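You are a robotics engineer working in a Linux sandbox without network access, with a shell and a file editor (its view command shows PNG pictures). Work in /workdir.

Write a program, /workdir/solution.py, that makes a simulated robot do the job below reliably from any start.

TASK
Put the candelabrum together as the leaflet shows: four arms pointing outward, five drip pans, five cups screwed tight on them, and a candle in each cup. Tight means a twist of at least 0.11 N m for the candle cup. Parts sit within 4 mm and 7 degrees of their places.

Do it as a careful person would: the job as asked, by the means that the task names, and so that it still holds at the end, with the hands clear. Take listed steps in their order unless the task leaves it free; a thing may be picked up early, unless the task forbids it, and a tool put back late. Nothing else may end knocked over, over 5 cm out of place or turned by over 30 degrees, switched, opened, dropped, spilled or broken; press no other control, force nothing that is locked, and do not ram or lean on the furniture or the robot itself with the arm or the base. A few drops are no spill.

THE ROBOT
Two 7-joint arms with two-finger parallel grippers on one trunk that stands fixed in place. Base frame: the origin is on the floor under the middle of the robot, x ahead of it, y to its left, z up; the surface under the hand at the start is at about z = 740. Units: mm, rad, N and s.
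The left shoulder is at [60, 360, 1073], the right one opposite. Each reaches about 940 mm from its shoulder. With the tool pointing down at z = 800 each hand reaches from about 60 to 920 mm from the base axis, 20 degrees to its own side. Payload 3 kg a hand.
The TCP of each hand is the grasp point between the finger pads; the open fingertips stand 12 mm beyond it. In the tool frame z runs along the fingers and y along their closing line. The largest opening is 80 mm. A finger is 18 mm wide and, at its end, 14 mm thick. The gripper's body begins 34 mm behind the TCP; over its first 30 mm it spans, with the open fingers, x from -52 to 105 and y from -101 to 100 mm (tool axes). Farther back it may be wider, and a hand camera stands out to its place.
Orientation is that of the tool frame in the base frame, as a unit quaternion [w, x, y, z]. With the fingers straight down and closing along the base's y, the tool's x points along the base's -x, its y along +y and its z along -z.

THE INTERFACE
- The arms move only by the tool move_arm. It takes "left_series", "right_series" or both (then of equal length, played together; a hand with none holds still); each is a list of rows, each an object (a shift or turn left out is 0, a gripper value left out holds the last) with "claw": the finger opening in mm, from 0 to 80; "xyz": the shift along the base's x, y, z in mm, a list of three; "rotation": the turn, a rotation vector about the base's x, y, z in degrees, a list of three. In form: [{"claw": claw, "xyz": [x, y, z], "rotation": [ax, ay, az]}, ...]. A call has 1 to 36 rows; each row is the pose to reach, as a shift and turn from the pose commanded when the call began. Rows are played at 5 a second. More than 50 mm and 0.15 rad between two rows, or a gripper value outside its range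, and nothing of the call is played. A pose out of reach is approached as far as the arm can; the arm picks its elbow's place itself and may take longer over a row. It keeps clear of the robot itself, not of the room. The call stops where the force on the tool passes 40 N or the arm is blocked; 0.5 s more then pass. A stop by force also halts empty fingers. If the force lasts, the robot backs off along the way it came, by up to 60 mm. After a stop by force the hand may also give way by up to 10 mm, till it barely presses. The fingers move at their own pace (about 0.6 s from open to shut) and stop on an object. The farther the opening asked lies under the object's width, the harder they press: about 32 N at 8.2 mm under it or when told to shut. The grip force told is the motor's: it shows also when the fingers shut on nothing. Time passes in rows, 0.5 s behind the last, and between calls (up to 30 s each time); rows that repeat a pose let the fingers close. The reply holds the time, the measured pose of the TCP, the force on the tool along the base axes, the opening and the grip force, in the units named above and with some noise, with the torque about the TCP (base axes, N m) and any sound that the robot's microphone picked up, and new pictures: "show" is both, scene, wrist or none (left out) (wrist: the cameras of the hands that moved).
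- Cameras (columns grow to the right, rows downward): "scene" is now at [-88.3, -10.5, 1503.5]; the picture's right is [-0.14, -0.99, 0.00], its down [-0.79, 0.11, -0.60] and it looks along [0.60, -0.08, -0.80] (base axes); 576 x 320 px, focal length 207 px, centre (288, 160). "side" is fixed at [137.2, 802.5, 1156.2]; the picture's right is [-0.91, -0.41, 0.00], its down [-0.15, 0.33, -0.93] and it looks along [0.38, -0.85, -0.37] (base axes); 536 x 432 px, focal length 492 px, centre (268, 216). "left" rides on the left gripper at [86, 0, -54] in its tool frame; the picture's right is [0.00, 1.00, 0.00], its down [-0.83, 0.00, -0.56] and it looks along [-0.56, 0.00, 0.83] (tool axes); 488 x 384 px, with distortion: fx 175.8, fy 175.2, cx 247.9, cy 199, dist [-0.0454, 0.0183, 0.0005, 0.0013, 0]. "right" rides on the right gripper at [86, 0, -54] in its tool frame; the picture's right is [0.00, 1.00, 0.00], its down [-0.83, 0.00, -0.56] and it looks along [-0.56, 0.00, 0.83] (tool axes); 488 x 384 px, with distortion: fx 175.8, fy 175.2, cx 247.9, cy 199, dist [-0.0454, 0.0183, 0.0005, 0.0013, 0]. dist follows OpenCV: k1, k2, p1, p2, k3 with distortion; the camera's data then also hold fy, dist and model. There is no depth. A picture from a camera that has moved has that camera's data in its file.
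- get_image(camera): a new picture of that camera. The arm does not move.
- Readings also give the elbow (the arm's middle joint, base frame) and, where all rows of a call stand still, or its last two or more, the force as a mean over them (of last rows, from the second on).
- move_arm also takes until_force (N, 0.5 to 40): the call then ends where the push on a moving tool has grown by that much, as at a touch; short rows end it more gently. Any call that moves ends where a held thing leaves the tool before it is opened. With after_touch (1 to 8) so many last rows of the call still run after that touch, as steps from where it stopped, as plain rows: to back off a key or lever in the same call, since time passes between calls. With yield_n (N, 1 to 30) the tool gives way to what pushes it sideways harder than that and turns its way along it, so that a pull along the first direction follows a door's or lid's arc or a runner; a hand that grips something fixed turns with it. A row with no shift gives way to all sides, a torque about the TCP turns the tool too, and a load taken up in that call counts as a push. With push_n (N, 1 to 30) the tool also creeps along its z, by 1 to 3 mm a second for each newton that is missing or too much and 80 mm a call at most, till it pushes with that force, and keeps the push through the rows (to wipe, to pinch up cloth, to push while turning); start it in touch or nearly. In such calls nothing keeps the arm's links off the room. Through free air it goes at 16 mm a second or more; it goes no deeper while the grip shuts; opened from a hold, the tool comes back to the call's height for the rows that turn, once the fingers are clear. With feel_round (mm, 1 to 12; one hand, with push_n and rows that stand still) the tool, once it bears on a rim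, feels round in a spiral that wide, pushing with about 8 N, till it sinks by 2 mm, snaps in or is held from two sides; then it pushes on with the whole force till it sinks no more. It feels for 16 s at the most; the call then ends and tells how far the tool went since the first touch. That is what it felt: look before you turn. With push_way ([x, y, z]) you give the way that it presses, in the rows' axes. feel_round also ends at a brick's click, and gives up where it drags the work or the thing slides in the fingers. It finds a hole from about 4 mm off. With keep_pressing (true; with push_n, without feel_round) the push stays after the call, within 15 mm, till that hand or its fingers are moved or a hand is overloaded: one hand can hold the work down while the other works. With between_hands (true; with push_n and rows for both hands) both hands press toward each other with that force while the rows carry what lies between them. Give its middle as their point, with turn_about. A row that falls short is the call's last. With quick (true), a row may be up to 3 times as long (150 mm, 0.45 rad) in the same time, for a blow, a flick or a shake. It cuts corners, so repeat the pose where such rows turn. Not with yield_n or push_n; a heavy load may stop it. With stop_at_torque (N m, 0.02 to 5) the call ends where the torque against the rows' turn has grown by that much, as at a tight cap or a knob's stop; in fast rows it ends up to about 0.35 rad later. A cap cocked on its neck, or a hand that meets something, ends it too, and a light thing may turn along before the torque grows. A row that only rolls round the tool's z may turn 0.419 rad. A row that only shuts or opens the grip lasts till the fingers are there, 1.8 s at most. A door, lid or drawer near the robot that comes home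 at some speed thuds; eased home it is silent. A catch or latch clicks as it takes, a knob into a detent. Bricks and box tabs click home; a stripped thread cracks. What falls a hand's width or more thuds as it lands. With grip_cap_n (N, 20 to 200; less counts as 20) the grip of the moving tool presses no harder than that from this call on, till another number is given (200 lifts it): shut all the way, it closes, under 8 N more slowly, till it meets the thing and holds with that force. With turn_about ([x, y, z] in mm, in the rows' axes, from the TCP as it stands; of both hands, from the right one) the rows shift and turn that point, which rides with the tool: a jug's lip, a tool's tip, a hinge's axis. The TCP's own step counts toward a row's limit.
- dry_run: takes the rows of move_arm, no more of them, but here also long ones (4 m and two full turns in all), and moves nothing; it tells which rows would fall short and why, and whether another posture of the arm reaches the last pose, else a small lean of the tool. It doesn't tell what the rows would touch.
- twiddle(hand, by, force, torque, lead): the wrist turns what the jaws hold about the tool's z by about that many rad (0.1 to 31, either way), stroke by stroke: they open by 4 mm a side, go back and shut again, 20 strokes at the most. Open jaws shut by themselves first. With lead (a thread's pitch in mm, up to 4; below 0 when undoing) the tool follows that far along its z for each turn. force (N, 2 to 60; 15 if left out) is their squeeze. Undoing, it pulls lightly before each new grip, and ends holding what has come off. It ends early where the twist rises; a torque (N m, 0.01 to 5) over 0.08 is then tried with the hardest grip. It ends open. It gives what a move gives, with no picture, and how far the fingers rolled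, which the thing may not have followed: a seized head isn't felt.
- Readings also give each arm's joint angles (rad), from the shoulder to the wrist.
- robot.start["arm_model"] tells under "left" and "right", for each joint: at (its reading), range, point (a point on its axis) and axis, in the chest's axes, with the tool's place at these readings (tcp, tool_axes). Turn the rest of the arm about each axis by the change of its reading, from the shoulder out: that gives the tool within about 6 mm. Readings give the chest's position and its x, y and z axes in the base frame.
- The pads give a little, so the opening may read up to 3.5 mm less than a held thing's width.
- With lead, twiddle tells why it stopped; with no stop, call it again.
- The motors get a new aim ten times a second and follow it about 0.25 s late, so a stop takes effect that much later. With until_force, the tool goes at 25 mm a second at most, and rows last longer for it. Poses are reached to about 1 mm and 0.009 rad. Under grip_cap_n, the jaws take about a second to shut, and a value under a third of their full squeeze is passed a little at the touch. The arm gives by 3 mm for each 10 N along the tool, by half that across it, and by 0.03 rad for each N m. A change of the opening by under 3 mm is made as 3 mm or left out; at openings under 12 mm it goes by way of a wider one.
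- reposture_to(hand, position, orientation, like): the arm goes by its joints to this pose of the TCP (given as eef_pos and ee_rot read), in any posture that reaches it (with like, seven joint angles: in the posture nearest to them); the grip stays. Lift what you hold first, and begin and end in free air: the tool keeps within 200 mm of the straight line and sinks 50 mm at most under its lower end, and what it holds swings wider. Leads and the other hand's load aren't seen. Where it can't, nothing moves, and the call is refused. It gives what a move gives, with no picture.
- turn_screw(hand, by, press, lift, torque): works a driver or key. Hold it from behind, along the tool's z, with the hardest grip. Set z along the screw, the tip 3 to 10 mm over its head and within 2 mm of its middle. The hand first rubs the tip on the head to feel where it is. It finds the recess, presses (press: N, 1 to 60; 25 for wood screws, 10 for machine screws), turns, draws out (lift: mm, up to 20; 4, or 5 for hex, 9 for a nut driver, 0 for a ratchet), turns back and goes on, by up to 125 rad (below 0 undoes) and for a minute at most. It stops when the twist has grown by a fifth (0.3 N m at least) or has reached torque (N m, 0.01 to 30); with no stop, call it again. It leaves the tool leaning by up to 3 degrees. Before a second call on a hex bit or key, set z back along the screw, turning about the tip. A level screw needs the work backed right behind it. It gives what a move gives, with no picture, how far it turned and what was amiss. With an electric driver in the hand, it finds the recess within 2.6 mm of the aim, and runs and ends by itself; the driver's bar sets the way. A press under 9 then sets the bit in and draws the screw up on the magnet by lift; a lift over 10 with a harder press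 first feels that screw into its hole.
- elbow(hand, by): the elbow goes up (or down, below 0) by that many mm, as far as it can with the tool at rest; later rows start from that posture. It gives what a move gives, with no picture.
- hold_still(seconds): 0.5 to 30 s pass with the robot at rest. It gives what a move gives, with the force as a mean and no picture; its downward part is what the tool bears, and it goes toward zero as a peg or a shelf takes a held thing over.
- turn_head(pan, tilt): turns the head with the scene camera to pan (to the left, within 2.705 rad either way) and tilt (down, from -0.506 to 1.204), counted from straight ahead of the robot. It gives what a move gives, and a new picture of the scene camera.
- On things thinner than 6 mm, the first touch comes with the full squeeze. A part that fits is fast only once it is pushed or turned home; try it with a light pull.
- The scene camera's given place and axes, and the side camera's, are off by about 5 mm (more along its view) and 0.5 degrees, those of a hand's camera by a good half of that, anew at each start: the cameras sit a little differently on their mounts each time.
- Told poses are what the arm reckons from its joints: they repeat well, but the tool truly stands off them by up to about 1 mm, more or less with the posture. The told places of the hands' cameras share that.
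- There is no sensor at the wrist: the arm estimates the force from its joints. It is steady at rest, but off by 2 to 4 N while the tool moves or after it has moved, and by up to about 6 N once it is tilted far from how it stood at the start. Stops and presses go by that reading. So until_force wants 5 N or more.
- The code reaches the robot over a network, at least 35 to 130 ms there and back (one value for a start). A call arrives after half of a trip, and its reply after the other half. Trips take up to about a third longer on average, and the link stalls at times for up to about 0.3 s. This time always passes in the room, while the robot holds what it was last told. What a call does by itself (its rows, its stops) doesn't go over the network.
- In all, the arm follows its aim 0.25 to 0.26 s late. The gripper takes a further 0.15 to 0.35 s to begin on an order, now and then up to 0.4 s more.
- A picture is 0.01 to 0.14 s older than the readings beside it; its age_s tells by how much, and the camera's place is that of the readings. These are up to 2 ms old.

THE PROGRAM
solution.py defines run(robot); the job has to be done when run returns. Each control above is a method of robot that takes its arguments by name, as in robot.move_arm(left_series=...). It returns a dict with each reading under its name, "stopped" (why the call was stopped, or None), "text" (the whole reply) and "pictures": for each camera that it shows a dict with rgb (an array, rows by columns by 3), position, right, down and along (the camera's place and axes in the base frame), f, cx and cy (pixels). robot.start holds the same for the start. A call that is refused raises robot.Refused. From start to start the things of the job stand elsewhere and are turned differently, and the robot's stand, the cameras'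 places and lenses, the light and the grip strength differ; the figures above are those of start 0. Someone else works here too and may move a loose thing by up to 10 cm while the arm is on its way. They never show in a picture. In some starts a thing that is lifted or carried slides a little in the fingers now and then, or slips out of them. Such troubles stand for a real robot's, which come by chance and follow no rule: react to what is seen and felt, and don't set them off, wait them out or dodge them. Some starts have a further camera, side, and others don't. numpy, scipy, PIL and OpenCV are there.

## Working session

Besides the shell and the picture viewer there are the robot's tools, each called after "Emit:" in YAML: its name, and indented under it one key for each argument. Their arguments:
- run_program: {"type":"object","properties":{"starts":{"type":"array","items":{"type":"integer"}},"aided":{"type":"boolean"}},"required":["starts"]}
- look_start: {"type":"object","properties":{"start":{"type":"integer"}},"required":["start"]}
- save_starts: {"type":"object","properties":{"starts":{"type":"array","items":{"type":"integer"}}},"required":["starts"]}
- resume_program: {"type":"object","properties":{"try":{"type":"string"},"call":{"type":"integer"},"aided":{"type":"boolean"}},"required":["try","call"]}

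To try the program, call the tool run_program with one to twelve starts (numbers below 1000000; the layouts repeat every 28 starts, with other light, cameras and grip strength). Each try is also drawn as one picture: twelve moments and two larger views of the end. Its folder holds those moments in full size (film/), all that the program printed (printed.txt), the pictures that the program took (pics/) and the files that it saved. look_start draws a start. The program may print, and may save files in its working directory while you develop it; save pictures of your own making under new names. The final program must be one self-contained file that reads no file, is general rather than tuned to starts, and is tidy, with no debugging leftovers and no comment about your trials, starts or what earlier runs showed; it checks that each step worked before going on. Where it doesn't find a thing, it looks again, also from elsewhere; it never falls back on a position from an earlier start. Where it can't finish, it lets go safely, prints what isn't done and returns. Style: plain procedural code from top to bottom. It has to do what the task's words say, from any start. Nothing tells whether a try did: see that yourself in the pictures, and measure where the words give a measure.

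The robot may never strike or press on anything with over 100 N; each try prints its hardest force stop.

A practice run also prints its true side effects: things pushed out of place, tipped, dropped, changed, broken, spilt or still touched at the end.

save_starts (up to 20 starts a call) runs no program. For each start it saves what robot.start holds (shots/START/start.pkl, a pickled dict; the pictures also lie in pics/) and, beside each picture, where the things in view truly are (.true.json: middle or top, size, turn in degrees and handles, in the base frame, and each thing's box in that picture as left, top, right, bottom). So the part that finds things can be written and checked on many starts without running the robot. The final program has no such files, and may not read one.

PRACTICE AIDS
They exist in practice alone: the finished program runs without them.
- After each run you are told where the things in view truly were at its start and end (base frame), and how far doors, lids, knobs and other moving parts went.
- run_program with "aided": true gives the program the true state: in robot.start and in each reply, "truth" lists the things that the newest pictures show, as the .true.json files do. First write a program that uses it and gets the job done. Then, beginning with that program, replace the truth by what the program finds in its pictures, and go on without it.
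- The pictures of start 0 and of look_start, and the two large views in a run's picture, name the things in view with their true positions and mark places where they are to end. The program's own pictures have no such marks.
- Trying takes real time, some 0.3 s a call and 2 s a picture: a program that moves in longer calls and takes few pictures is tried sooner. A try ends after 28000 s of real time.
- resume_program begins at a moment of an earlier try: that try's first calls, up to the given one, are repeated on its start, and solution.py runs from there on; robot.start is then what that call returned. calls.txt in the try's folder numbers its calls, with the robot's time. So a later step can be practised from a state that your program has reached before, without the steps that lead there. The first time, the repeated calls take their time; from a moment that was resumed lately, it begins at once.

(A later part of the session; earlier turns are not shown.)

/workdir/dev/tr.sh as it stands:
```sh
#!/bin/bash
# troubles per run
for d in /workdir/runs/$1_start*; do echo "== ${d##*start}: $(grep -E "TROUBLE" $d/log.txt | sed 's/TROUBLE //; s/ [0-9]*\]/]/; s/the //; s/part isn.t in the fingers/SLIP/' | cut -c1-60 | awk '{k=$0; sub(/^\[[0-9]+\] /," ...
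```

Emit:
run_program:
  starts: [20,21,22,23,24,25,26,27,10,19]
  aided: true

```text
start 20: the program ran to its end; ended at 3087 s after 803 calls; force stops 0; side effects: none; picture: runs/019_start20/film.png
truly, at the start (base frame, mm): candelabrum arm middle [409.0, -242.0, 761.0], turned 88.0 degrees; candelabrum arm middle [649.0, -32.0, 761.0], turned -157.0 degrees; candelabrum arm middle [454.0, -121.0, 761.0], turned 158.0 degrees; candelabrum arm middle [744.0, -107.0, 761.0], turned -91.0 degrees; drip pan middle [491.0, 310.0, 746.0], turned -87.0 degrees; short candle middle [467.0, -475.0, 790.0], turned -79.0 degrees; drip pan middle [485.0, 238.0, 746.0], turned 166.0 degrees; short candle middle [519.0, -465.0, 790.0], turned -79.0 degrees; drip pan middle [593.0, 211.0, 746.0], turned -24.0 degrees; short candle middle [571.0, -455.0, 790.0], turned -79.0 degrees; drip pan middle [794.0, 231.0, 746.0], turned 177.0 degrees; short candle middle [623.0, -445.0, 790.0], turned -79.0 degrees; drip pan middle [683.0, 64.0, 746.0], turned -60.0 degrees; short candle middle [675.0, -435.0, 790.0], turned -79.0 degrees; candle cup middle [753.0, -234.0, 756.0], turned -164.0 degrees; candle cup middle [463.0, -614.0, 756.0], turned -80.0 degrees
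truly, at the end (base frame, mm): candelabrum arm middle [643.0, -103.0, 824.0], turned 45.0 degrees; candelabrum arm middle [642.0, -198.0, 824.0], turned -45.0 degrees; candelabrum arm middle [547.0, -103.0, 824.0], turned 135.0 degrees; candelabrum arm middle [547.0, -198.0, 824.0], turned -135.0 degrees; drip pan middle [519.0, -73.0, 840.0], turned -55.0 degrees; short candle middle [578.0, -60.0, 750.0], turned 140.0 degrees; drip pan middle [673.0, -73.0, 840.0], turned 31.0 degrees; short candle middle [523.0, -109.0, 785.0], turned -15.0 degrees; drip pan middle [518.0, -228.0, 840.0], turned -125.0 degrees; short candle middle [516.0, -228.0, 896.0], turned -55.0 degrees; drip pan middle [595.0, -150.0, 868.0], turned 137.0 degrees; short candle middle [673.0, -229.0, 896.0], turned -44.0 degrees; drip pan middle [673.0, -227.0, 840.0], turned 150.0 degrees; short candle middle [674.0, -72.0, 896.0], turned -35.0 degrees; candle cup middle [595.0, -150.0, 880.0], turned -119.0 degrees; candle cup middle [673.0, -73.0, 853.0], turned -94.0 degrees
Not done: 2 candle(s) not in place, 0 mounted cup(s) not tight; the part isn't in the fingers.

start 21: the program ran to its end; ended at 3755 s after 1186 calls; force stops 0; side effects: none; picture: runs/019_start21/film.png
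truly, at the start (base frame, mm): candelabrum arm middle [681.0, -135.0, 761.0], turned 3.0 degrees; candelabrum arm middle [689.0, -207.0, 761.0], turned 8.0 degrees; candelabrum arm middle [644.0, -48.0, 761.0], turned 72.0 degrees; candelabrum arm middle [724.0, 162.0, 761.0], turned -5.0 degrees; drip pan middle [365.0, -105.0, 746.0], turned 133.0 degrees; short candle middle [379.0, -577.0, 790.0], turned -100.0 degrees; drip pan middle [515.0, 131.0, 746.0], turned 163.0 degrees; short candle middle [431.0, -586.0, 790.0], turned -100.0 degrees; drip pan middle [563.0, 231.0, 746.0], turned -81.0 degrees; short candle middle [484.0, -595.0, 790.0], turned -100.0 degrees; drip pan middle [725.0, 2.0, 746.0], turned -97.0 degrees; short candle middle [536.0, -604.0, 790.0], turned -100.0 degrees; drip pan middle [400.0, -246.0, 746.0], turned -74.0 degrees; short candle middle [588.0, -613.0, 790.0], turned -100.0 degrees; candle cup middle [409.0, -393.0, 756.0], turned 49.0 degrees; candle cup middle [486.0, -374.0, 756.0], turned 100.0 degrees
truly, at the end (base frame, mm): candelabrum arm middle [497.0, -153.0, 824.0], turned 135.0 degrees; candelabrum arm middle [498.0, -248.0, 824.0], turned -135.0 degrees; candelabrum arm middle [593.0, -247.0, 824.0], turned -45.0 degrees; candelabrum arm middle [592.0, -152.0, 824.0], turned 45.0 degrees; drip pan middle [622.0, -278.0, 840.0], turned -7.0 degrees; short candle middle [465.0, -122.0, 896.0], turned -23.0 degrees; drip pan middle [622.0, -122.0, 840.0], turned 89.0 degrees; short candle middle [545.0, -199.0, 924.0], turned -115.0 degrees; drip pan middle [466.0, -123.0, 840.0], turned 146.0 degrees; short candle middle [467.0, -279.0, 896.0], turned -16.0 degrees; drip pan middle [468.0, -277.0, 840.0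], turned 127.0 degrees; short candle middle [624.0, -277.0, 896.0], turned -46.0 degrees; drip pan middle [545.0, -201.0, 868.0], turned -148.0 degrees; short candle middle [623.0, -121.0, 896.0], turned -55.0 degrees; candle cup middle [545.0, -200.0, 880.0], turned 73.0 degrees; candle cup middle [466.0, -123.0, 853.0], turned 118.0 degrees
The candelabrum is put together.

start 22: the program ran to its end; ended at 1651 s after 476 calls; force stops 0; side effects: none; picture: runs/019_start22/film.png
truly, at the start (base frame, mm): candelabrum arm middle [349.0, 75.0, 761.0], turned 102.0 degrees; candelabrum arm middle [436.0, 312.0, 761.0], turned 10.0 degrees; candelabrum arm middle [427.0, -119.0, 761.0], turned -97.0 degrees; candelabrum arm middle [479.0, -324.0, 761.0], turned -135.0 degrees; drip pan middle [693.0, 22.0, 746.0], turned -87.0 degrees; short candle middle [442.0, -472.0, 790.0], turned -87.0 degrees; drip pan middle [725.0, 179.0, 746.0], turned -63.0 degrees; short candle middle [495.0, -469.0, 790.0], turned -87.0 degrees; drip pan middle [698.0, -116.0, 746.0], turned 30.0 degrees; short candle middle [548.0, -467.0, 790.0], turned -87.0 degrees; drip pan middle [670.0, 287.0, 746.0], turned 27.0 degrees; short candle middle [600.0, -464.0, 790.0], turned -87.0 degrees; drip pan middle [640.0, 171.0, 746.0], turned -102.0 degrees; short candle middle [653.0, -462.0, 790.0], turned -87.0 degrees; candle cup middle [372.0, -319.0, 756.0], turned -127.0 degrees; candle cup middle [569.0, -651.0, 756.0], turned -52.0 degrees
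truly, at the end (base frame, mm): candelabrum arm middle [497.0, -103.0, 824.0], turned 135.0 degrees; candelabrum arm middle [533.0, 67.0, 767.0], turned 103.0 degrees; candelabrum arm middle [497.0, -198.0, 824.0], turned -135.0 degrees; candelabrum arm middle [592.0, -198.0, 824.0], turned -45.0 degrees; drip pan middle [693.0, 22.0, 746.0], turned -87.0 degrees; short candle middle [442.0, -472.0, 790.0], turned -87.0 degrees; drip pan middle [725.0, 179.0, 746.0], turned -63.0 degrees; short candle middle [495.0, -469.0, 790.0], turned -87.0 degrees; drip pan middle [698.0, -116.0, 746.0], turned 30.0 degrees; short candle middle [548.0, -467.0, 790.0], turned -87.0 degrees; drip pan middle [670.0, 287.0, 746.0], turned 27.0 degrees; short candle middle [600.0, -464.0, 790.0], turned -87.0 degrees; drip pan middle [640.0, 171.0, 746.0], turned -102.0 degrees; short candle middle [653.0, -462.0, 790.0], turned -87.0 degrees; candle cup middle [372.0, -319.0, 756.0], turned -127.0 degrees; candle cup middle [569.0, -651.0, 756.0], turned -52.0 degrees
Not done: 1 arm(s) not in place, 5 pan(s) not in place, 5 cup(s) not in place, 5 candle(s) not in place, 0 mounted cup(s) not tight; the arm isn't where it was.

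start 23: the program ran to its end; ended at 2512 s after 680 calls; force stops 0; side effects: none; picture: runs/019_start23/film.png
truly, at the start (base frame, mm): candelabrum arm middle [761.0, 111.0, 761.0], turned 143.0 degrees; candelabrum arm middle [430.0, 41.0, 761.0], turned -87.0 degrees; candelabrum arm middle [602.0, 11.0, 769.0], turned 90.0 degrees; candelabrum arm middle [782.0, -189.0, 761.0], turned 13.0 degrees; drip pan middle [538.0, 183.0, 746.0], turned 61.0 degrees; short candle middle [529.0, -664.0, 790.0], turned -68.0 degrees; drip pan middle [772.0, 247.0, 746.0], turned -96.0 degrees; short candle middle [578.0, -644.0, 790.0], turned -68.0 degrees; drip pan middle [833.0, -27.0, 746.0], turned -29.0 degrees; short candle middle [628.0, -624.0, 790.0], turned -68.0 degrees; drip pan middle [617.0, 273.0, 746.0], turned 164.0 degrees; short candle middle [677.0, -604.0, 790.0], turned -68.0 degrees; drip pan middle [727.0, -50.0, 746.0], turned 60.0 degrees; short candle middle [726.0, -584.0, 790.0], turned -68.0 degrees; candle cup middle [464.0, -161.0, 756.0], turned -164.0 degrees; candle cup middle [445.0, -102.0, 756.0], turned 174.0 degrees
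truly, at the end (base frame, mm): candelabrum arm middle [597.0, -153.0, 824.0], turned 135.0 degrees; candelabrum arm middle [693.0, -248.0, 824.0], turned -45.0 degrees; candelabrum arm middle [693.0, -153.0, 824.0], turned 45.0 degrees; candelabrum arm middle [597.0, -248.0, 824.0], turned -135.0 degrees; drip pan middle [723.0, -123.0, 840.0], turned -35.0 degrees; short candle middle [529.0, -664.0, 790.0], turned -68.0 degrees; drip pan middle [646.0, -200.0, 868.0], turned 169.0 degrees; short candle middle [578.0, -644.0, 790.0], turned -68.0 degrees; drip pan middle [568.0, -277.0, 840.0], turned 2.0 degrees; short candle middle [628.0, -624.0, 790.0], turned -68.0 degrees; drip pan middle [567.0, -122.0, 840.0], turned 41.0 degrees; short candle middle [677.0, -604.0, 790.0], turned -68.0 degrees; drip pan middle [723.0, -277.0, 840.0], turned -64.0 degrees; short candle middle [726.0, -584.0, 790.0], turned -68.0 degrees; candle cup middle [645.0, -200.0, 880.0], turned -100.0 degrees; candle cup middle [567.0, -278.0, 853.0], turned 177.0 degrees
Not done: 2 cup(s) not in place, 5 candle(s) not in place, 0 mounted cup(s) not tight; the hand met something on its way down to the cup.

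start 24: the program ran to its end; ended at 2560 s after 760 calls; force stops 1, the hardest at 42 N; side effects: none; picture: runs/019_start24/film.png
truly, at the start (base frame, mm): candelabrum arm middle [821.0, 188.0, 761.0], turned 10.0 degrees; candelabrum arm middle [419.0, -126.0, 761.0], turned -51.0 degrees; candelabrum arm middle [652.0, -208.0, 761.0], turned -22.0 degrees; candelabrum arm middle [709.0, -15.0, 761.0], turned -178.0 degrees; drip pan middle [520.0, 241.0, 746.0], turned 91.0 degrees; short candle middle [387.0, -456.0, 790.0], turned -87.0 degrees; drip pan middle [398.0, 1.0, 746.0], turned -151.0 degrees; short candle middle [439.0, -453.0, 790.0], turned -87.0 degrees; drip pan middle [436.0, 286.0, 746.0], turned -61.0 degrees; short candle middle [492.0, -449.0, 790.0], turned -87.0 degrees; drip pan middle [643.0, 332.0, 746.0], turned 172.0 degrees; short candle middle [545.0, -446.0, 790.0], turned -87.0 degrees; drip pan middle [678.0, 81.0, 746.0], turned -168.0 degrees; short candle middle [598.0, -443.0, 790.0], turned -87.0 degrees; candle cup middle [479.0, -254.0, 756.0], turned -71.0 degrees; candle cup middle [733.0, -359.0, 756.0], turned 49.0 degrees
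truly, at the end (base frame, mm): candelabrum arm middle [498.0, -53.0, 824.0], turned 135.0 degrees; candelabrum arm middle [497.0, -148.0, 824.0], turned -135.0 degrees; candelabrum arm middle [593.0, -53.0, 824.0], turned 45.0 degrees; candelabrum arm middle [593.0, -148.0, 824.0], turned -45.0 degrees; drip pan middle [546.0, -101.0, 868.0], turned -151.0 degrees; short candle middle [546.0, -100.0, 924.0], turned -47.0 degrees; drip pan middle [622.0, -178.0, 840.0], turned 83.0 degrees; short candle middle [624.0, -22.0, 896.0], turned -21.0 degrees; drip pan middle [623.0, -24.0, 840.0], turned -97.0 degrees; short candle middle [466.0, -22.0, 896.0], turned 7.0 degrees; drip pan middle [468.0, -23.0, 840.0], turned 147.0 degrees; short candle middle [624.0, -179.0, 896.0], turned -12.0 degrees; drip pan middle [468.0, -177.0, 840.0], turned -2.0 degrees; short candle middle [467.0, -179.0, 896.0], turned -88.0 degrees; candle cup middle [545.0, -100.0, 880.0], turned -105.0 degrees; candle cup middle [467.0, -22.0, 853.0], turned 100.0 degrees
The candelabrum is put together.

start 25: the program ran to its end; ended at 2243 s after 671 calls; force stops 0; side effects: none; picture: runs/019_start25/film.png
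truly, at the start (base frame, mm): candelabrum arm middle [505.0, -201.0, 761.0], turned -120.0 degrees; candelabrum arm middle [786.0, 69.0, 761.0], turned -33.0 degrees; candelabrum arm middle [787.0, -47.0, 761.0], turned -76.0 degrees; candelabrum arm middle [497.0, -72.0, 761.0], turned -108.0 degrees; drip pan middle [558.0, 293.0, 746.0], turned -94.0 degrees; short candle middle [600.0, -518.0, 790.0], turned -78.0 degrees; drip pan middle [537.0, 195.0, 746.0], turned -88.0 degrees; short candle middle [652.0, -507.0, 790.0], turned -78.0 degrees; drip pan middle [438.0, 69.0, 746.0], turned 167.0 degrees; short candle middle [704.0, -497.0, 790.0], turned -78.0 degrees; drip pan middle [793.0, 170.0, 746.0], turned 49.0 degrees; short candle middle [756.0, -486.0, 790.0], turned -78.0 degrees; drip pan middle [683.0, 335.0, 746.0], turned -49.0 degrees; short candle middle [808.0, -475.0, 790.0], turned -78.0 degrees; candle cup middle [802.0, -265.0, 756.0], turned 174.0 degrees; candle cup middle [595.0, -404.0, 756.0], turned -100.0 degrees
truly, at the end (base frame, mm): candelabrum arm middle [421.0, -58.0, 741.0], turned 178.0 degrees; candelabrum arm middle [597.0, -103.0, 824.0], turned 135.0 degrees; candelabrum arm middle [693.0, -198.0, 824.0], turned -45.0 degrees; candelabrum arm middle [692.0, -103.0, 824.0], turned 45.0 degrees; drip pan middle [558.0, 293.0, 746.0], turned -94.0 degrees; short candle middle [600.0, -518.0, 790.0], turned -78.0 degrees; drip pan middle [537.0, 195.0, 746.0], turned -88.0 degrees; short candle middle [652.0, -507.0, 790.0], turned -78.0 degrees; drip pan middle [438.0, 69.0, 746.0], turned 167.0 degrees; short candle middle [704.0, -497.0, 790.0], turned -78.0 degrees; drip pan middle [793.0, 170.0, 746.0],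 turned 49.0 degrees; short candle middle [756.0, -486.0, 790.0], turned -78.0 degrees; drip pan middle [683.0, 335.0, 746.0], turned -49.0 degrees; short candle middle [808.0, -475.0, 790.0], turned -78.0 degrees; candle cup middle [802.0, -265.0, 756.0], turned 174.0 degrees; candle cup middle [595.0, -404.0, 756.0], turned -100.0 degrees
Not done: 1 arm(s) not in place, 5 pan(s) not in place, 5 cup(s) not in place, 5 candle(s) not in place, 0 mounted cup(s) not tight; no arm was found.

start 26: the program ran to its end; ended at 1532 s after 450 calls; force stops 0; side effects: none; picture: runs/019_start26/film.png
truly, at the start (base frame, mm): candelabrum arm middle [385.0, -109.0, 761.0], turned 167.0 degrees; candelabrum arm middle [397.0, -181.0, 761.0], turned 10.0 degrees; candelabrum arm middle [485.0, 266.0, 761.0], turned 144.0 degrees; candelabrum arm middle [509.0, -350.0, 761.0], turned -159.0 degrees; drip pan middle [399.0, 164.0, 746.0], turned 111.0 degrees; short candle middle [411.0, -587.0, 790.0], turned -81.0 degrees; drip pan middle [666.0, -73.0, 746.0], turned 163.0 degrees; short candle middle [464.0, -579.0, 790.0], turned -81.0 degrees; drip pan middle [734.0, 193.0, 746.0], turned -7.0 degrees; short candle middle [516.0, -570.0, 790.0], turned -81.0 degrees; drip pan middle [679.0, 43.0, 746.0], turned -2.0 degrees; short candle middle [568.0, -561.0, 790.0], turned -81.0 degrees; drip pan middle [743.0, -185.0, 746.0], turned 70.0 degrees; short candle middle [620.0, -553.0, 790.0], turned -81.0 degrees; candle cup middle [389.0, -483.0, 756.0], turned -70.0 degrees; candle cup middle [801.0, -423.0, 756.0], turned 111.0 degrees
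truly, at the end (base frame, mm): candelabrum arm middle [529.0, -134.0, 787.0], turned 49.0 degrees; candelabrum arm middle [592.0, -153.0, 825.0], turned 45.0 degrees; candelabrum arm middle [497.0, -153.0, 824.0], turned 135.0 degrees; candelabrum arm middle [497.0, -248.0, 824.0], turned -135.0 degrees; drip pan middle [399.0, 164.0, 746.0], turned 111.0 degrees; short candle middle [411.0, -587.0, 790.0], turned -81.0 degrees; drip pan middle [666.0, -73.0, 746.0], turned 163.0 degrees; short candle middle [464.0, -579.0, 790.0], turned -81.0 degrees; drip pan middle [734.0, 193.0, 746.0], turned -7.0 degrees; short candle middle [516.0, -570.0, 790.0], turned -81.0 degrees; drip pan middle [679.0, 43.0, 746.0], turned -2.0 degrees; short candle middle [568.0, -561.0, 790.0], turned -81.0 degrees; drip pan middle [743.0, -185.0, 746.0], turned 70.0 degrees; short candle middle [620.0, -553.0, 790.0], turned -81.0 degrees; candle cup middle [389.0, -483.0, 756.0], turned -70.0 degrees; candle cup middle [801.0, -423.0, 756.0], turned 111.0 degrees
Not done: 1 arm(s) not in place, 5 pan(s) not in place, 5 cup(s) not in place, 5 candle(s) not in place, 0 mounted cup(s) not tight; no arm was found.

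start 27: the program ran to its end; ended at 2155 s after 702 calls; force stops 0; side effects: none; picture: runs/019_start27/film.png
truly, at the start (base frame, mm): candelabrum arm middle [697.0, 163.0, 766.0], turned -168.0 degrees; candelabrum arm middle [478.0, 21.0, 761.0], turned 123.0 degrees; candelabrum arm middle [821.0, 209.0, 761.0], turned -120.0 degrees; candelabrum arm middle [796.0, 16.0, 761.0], turned -100.0 degrees; drip pan middle [468.0, 303.0, 746.0], turned 12.0 degrees; short candle middle [524.0, -442.0, 790.0], turned -94.0 degrees; drip pan middle [603.0, 289.0, 746.0], turned -158.0 degrees; short candle middle [577.0, -446.0, 790.0], turned -94.0 degrees; drip pan middle [715.0, 312.0, 746.0], turned 154.0 degrees; short candle middle [630.0, -449.0, 790.0], turned -94.0 degrees; drip pan middle [717.0, 223.0, 746.0], turned -93.0 degrees; short candle middle [683.0, -453.0, 790.0], turned -94.0 degrees; drip pan middle [648.0, 60.0, 746.0], turned -96.0 degrees; short candle middle [736.0, -457.0, 790.0], turned -94.0 degrees; candle cup middle [548.0, -122.0, 756.0], turned 109.0 degrees; candle cup middle [707.0, -323.0, 756.0], turned -1.0 degrees
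truly, at the end (base frame, mm): candelabrum arm middle [597.0, -98.0, 824.0], turned -135.0 degrees; candelabrum arm middle [597.0, -3.0, 824.0], turned 135.0 degrees; candelabrum arm middle [693.0, -3.0, 824.0], turned 45.0 degrees; candelabrum arm middle [693.0, -98.0, 824.0], turned -45.0 degrees; drip pan middle [645.0, -50.0, 868.0], turned -44.0 degrees; short candle middle [567.0, -129.0, 896.0], turned -29.0 degrees; drip pan middle [722.0, 27.0, 840.0], turned 142.0 degrees; short candle middle [567.0, 28.0, 896.0], turned -19.0 degrees; drip pan middle [568.0, 27.0, 840.0], turned 148.0 degrees; short candle middle [724.0, -129.0, 896.0], turned -39.0 degrees; drip pan middle [568.0, -127.0, 840.0], turned 90.0 degrees; short candle middle [724.0, 28.0, 896.0], turned -78.0 degrees; drip pan middle [722.0, -128.0, 840.0], turned -142.0 degrees; short candle middle [644.0, -50.0, 924.0], turned -49.0 degrees; candle cup middle [645.0, -50.0, 880.0], turned 56.0 degrees; candle cup middle [567.0, 28.0, 853.0], turned 57.0 degrees
The candelabrum is put together.

start 10: the program ran to its end; ended at 1691 s after 462 calls; force stops 0; side effects: none; picture: runs/019_start10/film.png
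truly, at the start (base frame, mm): candelabrum arm middle [463.0, -41.0, 761.0], turned 166.0 degrees; candelabrum arm middle [449.0, 101.0, 766.0], turned -8.0 degrees; candelabrum arm middle [531.0, -297.0, 761.0], turned 39.0 degrees; candelabrum arm middle [708.0, 15.0, 761.0], turned 80.0 degrees; drip pan middle [426.0, 283.0, 746.0], turned -60.0 degrees; short candle middle [432.0, -508.0, 790.0], turned -76.0 degrees; drip pan middle [542.0, 375.0, 746.0], turned -9.0 degrees; short candle middle [483.0, -495.0, 790.0], turned -76.0 degrees; drip pan middle [725.0, 134.0, 746.0], turned -11.0 degrees; short candle middle [535.0, -482.0, 790.0], turned -76.0 degrees; drip pan middle [634.0, 276.0, 746.0], turned 151.0 degrees; short candle middle [586.0, -470.0, 790.0], turned -76.0 degrees; drip pan middle [536.0, 269.0, 746.0], turned 42.0 degrees; short candle middle [638.0, -457.0, 790.0], turned -76.0 degrees; candle cup middle [410.0, 22.0, 756.0], turned 128.0 degrees; candle cup middle [765.0, -471.0, 756.0], turned -136.0 degrees
truly, at the end (base frame, mm): candelabrum arm middle [642.0, -148.0, 824.0], turned -45.0 degrees; candelabrum arm middle [547.0, -148.0, 824.0], turned -135.0 degrees; candelabrum arm middle [642.0, -53.0, 824.0], turned 45.0 degrees; candelabrum arm middle [547.0, -53.0, 824.0], turned 135.0 degrees; drip pan middle [517.0, -23.0, 840.0], turned -46.0 degrees; short candle middle [432.0, -508.0, 790.0], turned -76.0 degrees; drip pan middle [548.0, -173.0, 746.0], turned 165.0 degrees; short candle middle [483.0, -495.0, 790.0], turned -76.0 degrees; drip pan middle [517.0, -178.0, 840.0], turned -114.0 degrees; short candle middle [535.0, -482.0, 790.0], turned -76.0 degrees; drip pan middle [673.0, -23.0, 840.0], turned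 76.0 degrees; short candle middle [586.0, -470.0, 790.0], turned -76.0 degrees; drip pan middle [596.0, -100.0, 868.0], turned -73.0 degrees; short candle middle [638.0, -457.0, 790.0], turned -76.0 degrees; candle cup middle [410.0, 22.0, 756.0], turned 128.0 degrees; candle cup middle [765.0, -471.0, 756.0], turned -136.0 degrees
Not done: 1 pan(s) not in place, 5 cup(s) not in place, 5 candle(s) not in place, 0 mounted cup(s) not tight; no hand gets at any pan.

start 19: the program ran to its end; ended at 2489 s after 778 calls; force stops 0; side effects: none; picture: runs/019_start19/film.png
truly, at the start (base frame, mm): candelabrum arm middle [384.0, -7.0, 761.0], turned -176.0 degrees; candelabrum arm middle [700.0, -73.0, 761.0], turned -44.0 degrees; candelabrum arm middle [614.0, 124.0, 766.0], turned 113.0 degrees; candelabrum arm middle [414.0, -178.0, 761.0], turned 98.0 degrees; drip pan middle [381.0, 285.0, 746.0], turned 11.0 degrees; short candle middle [387.0, -497.0, 790.0], turned -101.0 degrees; drip pan middle [508.0, 6.0, 746.0], turned -85.0 degrees; short candle middle [439.0, -507.0, 790.0], turned -101.0 degrees; drip pan middle [507.0, 262.0, 746.0], turned 175.0 degrees; short candle middle [491.0, -518.0, 790.0], turned -101.0 degrees; drip pan middle [582.0, 251.0, 746.0], turned 101.0 degrees; short candle middle [543.0, -528.0, 790.0], turned -101.0 degrees; drip pan middle [637.0, 374.0, 746.0], turned 137.0 degrees; short candle middle [595.0, -538.0, 790.0], turned -101.0 degrees; candle cup middle [388.0, -75.0, 756.0], turned 166.0 degrees; candle cup middle [682.0, -163.0, 756.0], turned -103.0 degrees
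truly, at the end (base frame, mm): candelabrum arm middle [592.0, -148.0, 824.0], turned -45.0 degrees; candelabrum arm middle [497.0, -147.0, 824.0], turned -135.0 degrees; candelabrum arm middle [498.0, -52.0, 824.0], turned 135.0 degrees; candelabrum arm middle [593.0, -53.0, 824.0], turned 45.0 degrees; drip pan middle [623.0, -23.0, 840.0], turned -84.0 degrees; short candle middle [467.0, -21.0, 896.0], turned 13.0 degrees; drip pan middle [622.0, -177.0, 840.0], turned -151.0 degrees; short candle middle [466.0, -178.0, 896.0], turned -32.0 degrees; drip pan middle [546.0, -100.0, 868.0], turned -160.0 degrees; short candle middle [623.0, -179.0, 896.0], turned -47.0 degrees; drip pan middle [468.0, -178.0, 840.0], turned 4.0 degrees; short candle middle [623.0, -22.0, 896.0], turned 21.0 degrees; drip pan middle [468.0, -23.0, 840.0], turned 111.0 degrees; short candle middle [545.0, -101.0, 924.0], turned -56.0 degrees; candle cup middle [545.0, -100.0, 880.0], turned -128.0 degrees; candle cup middle [468.0, -22.0, 853.0], turned -39.0 degrees
The candelabrum is put together.
```

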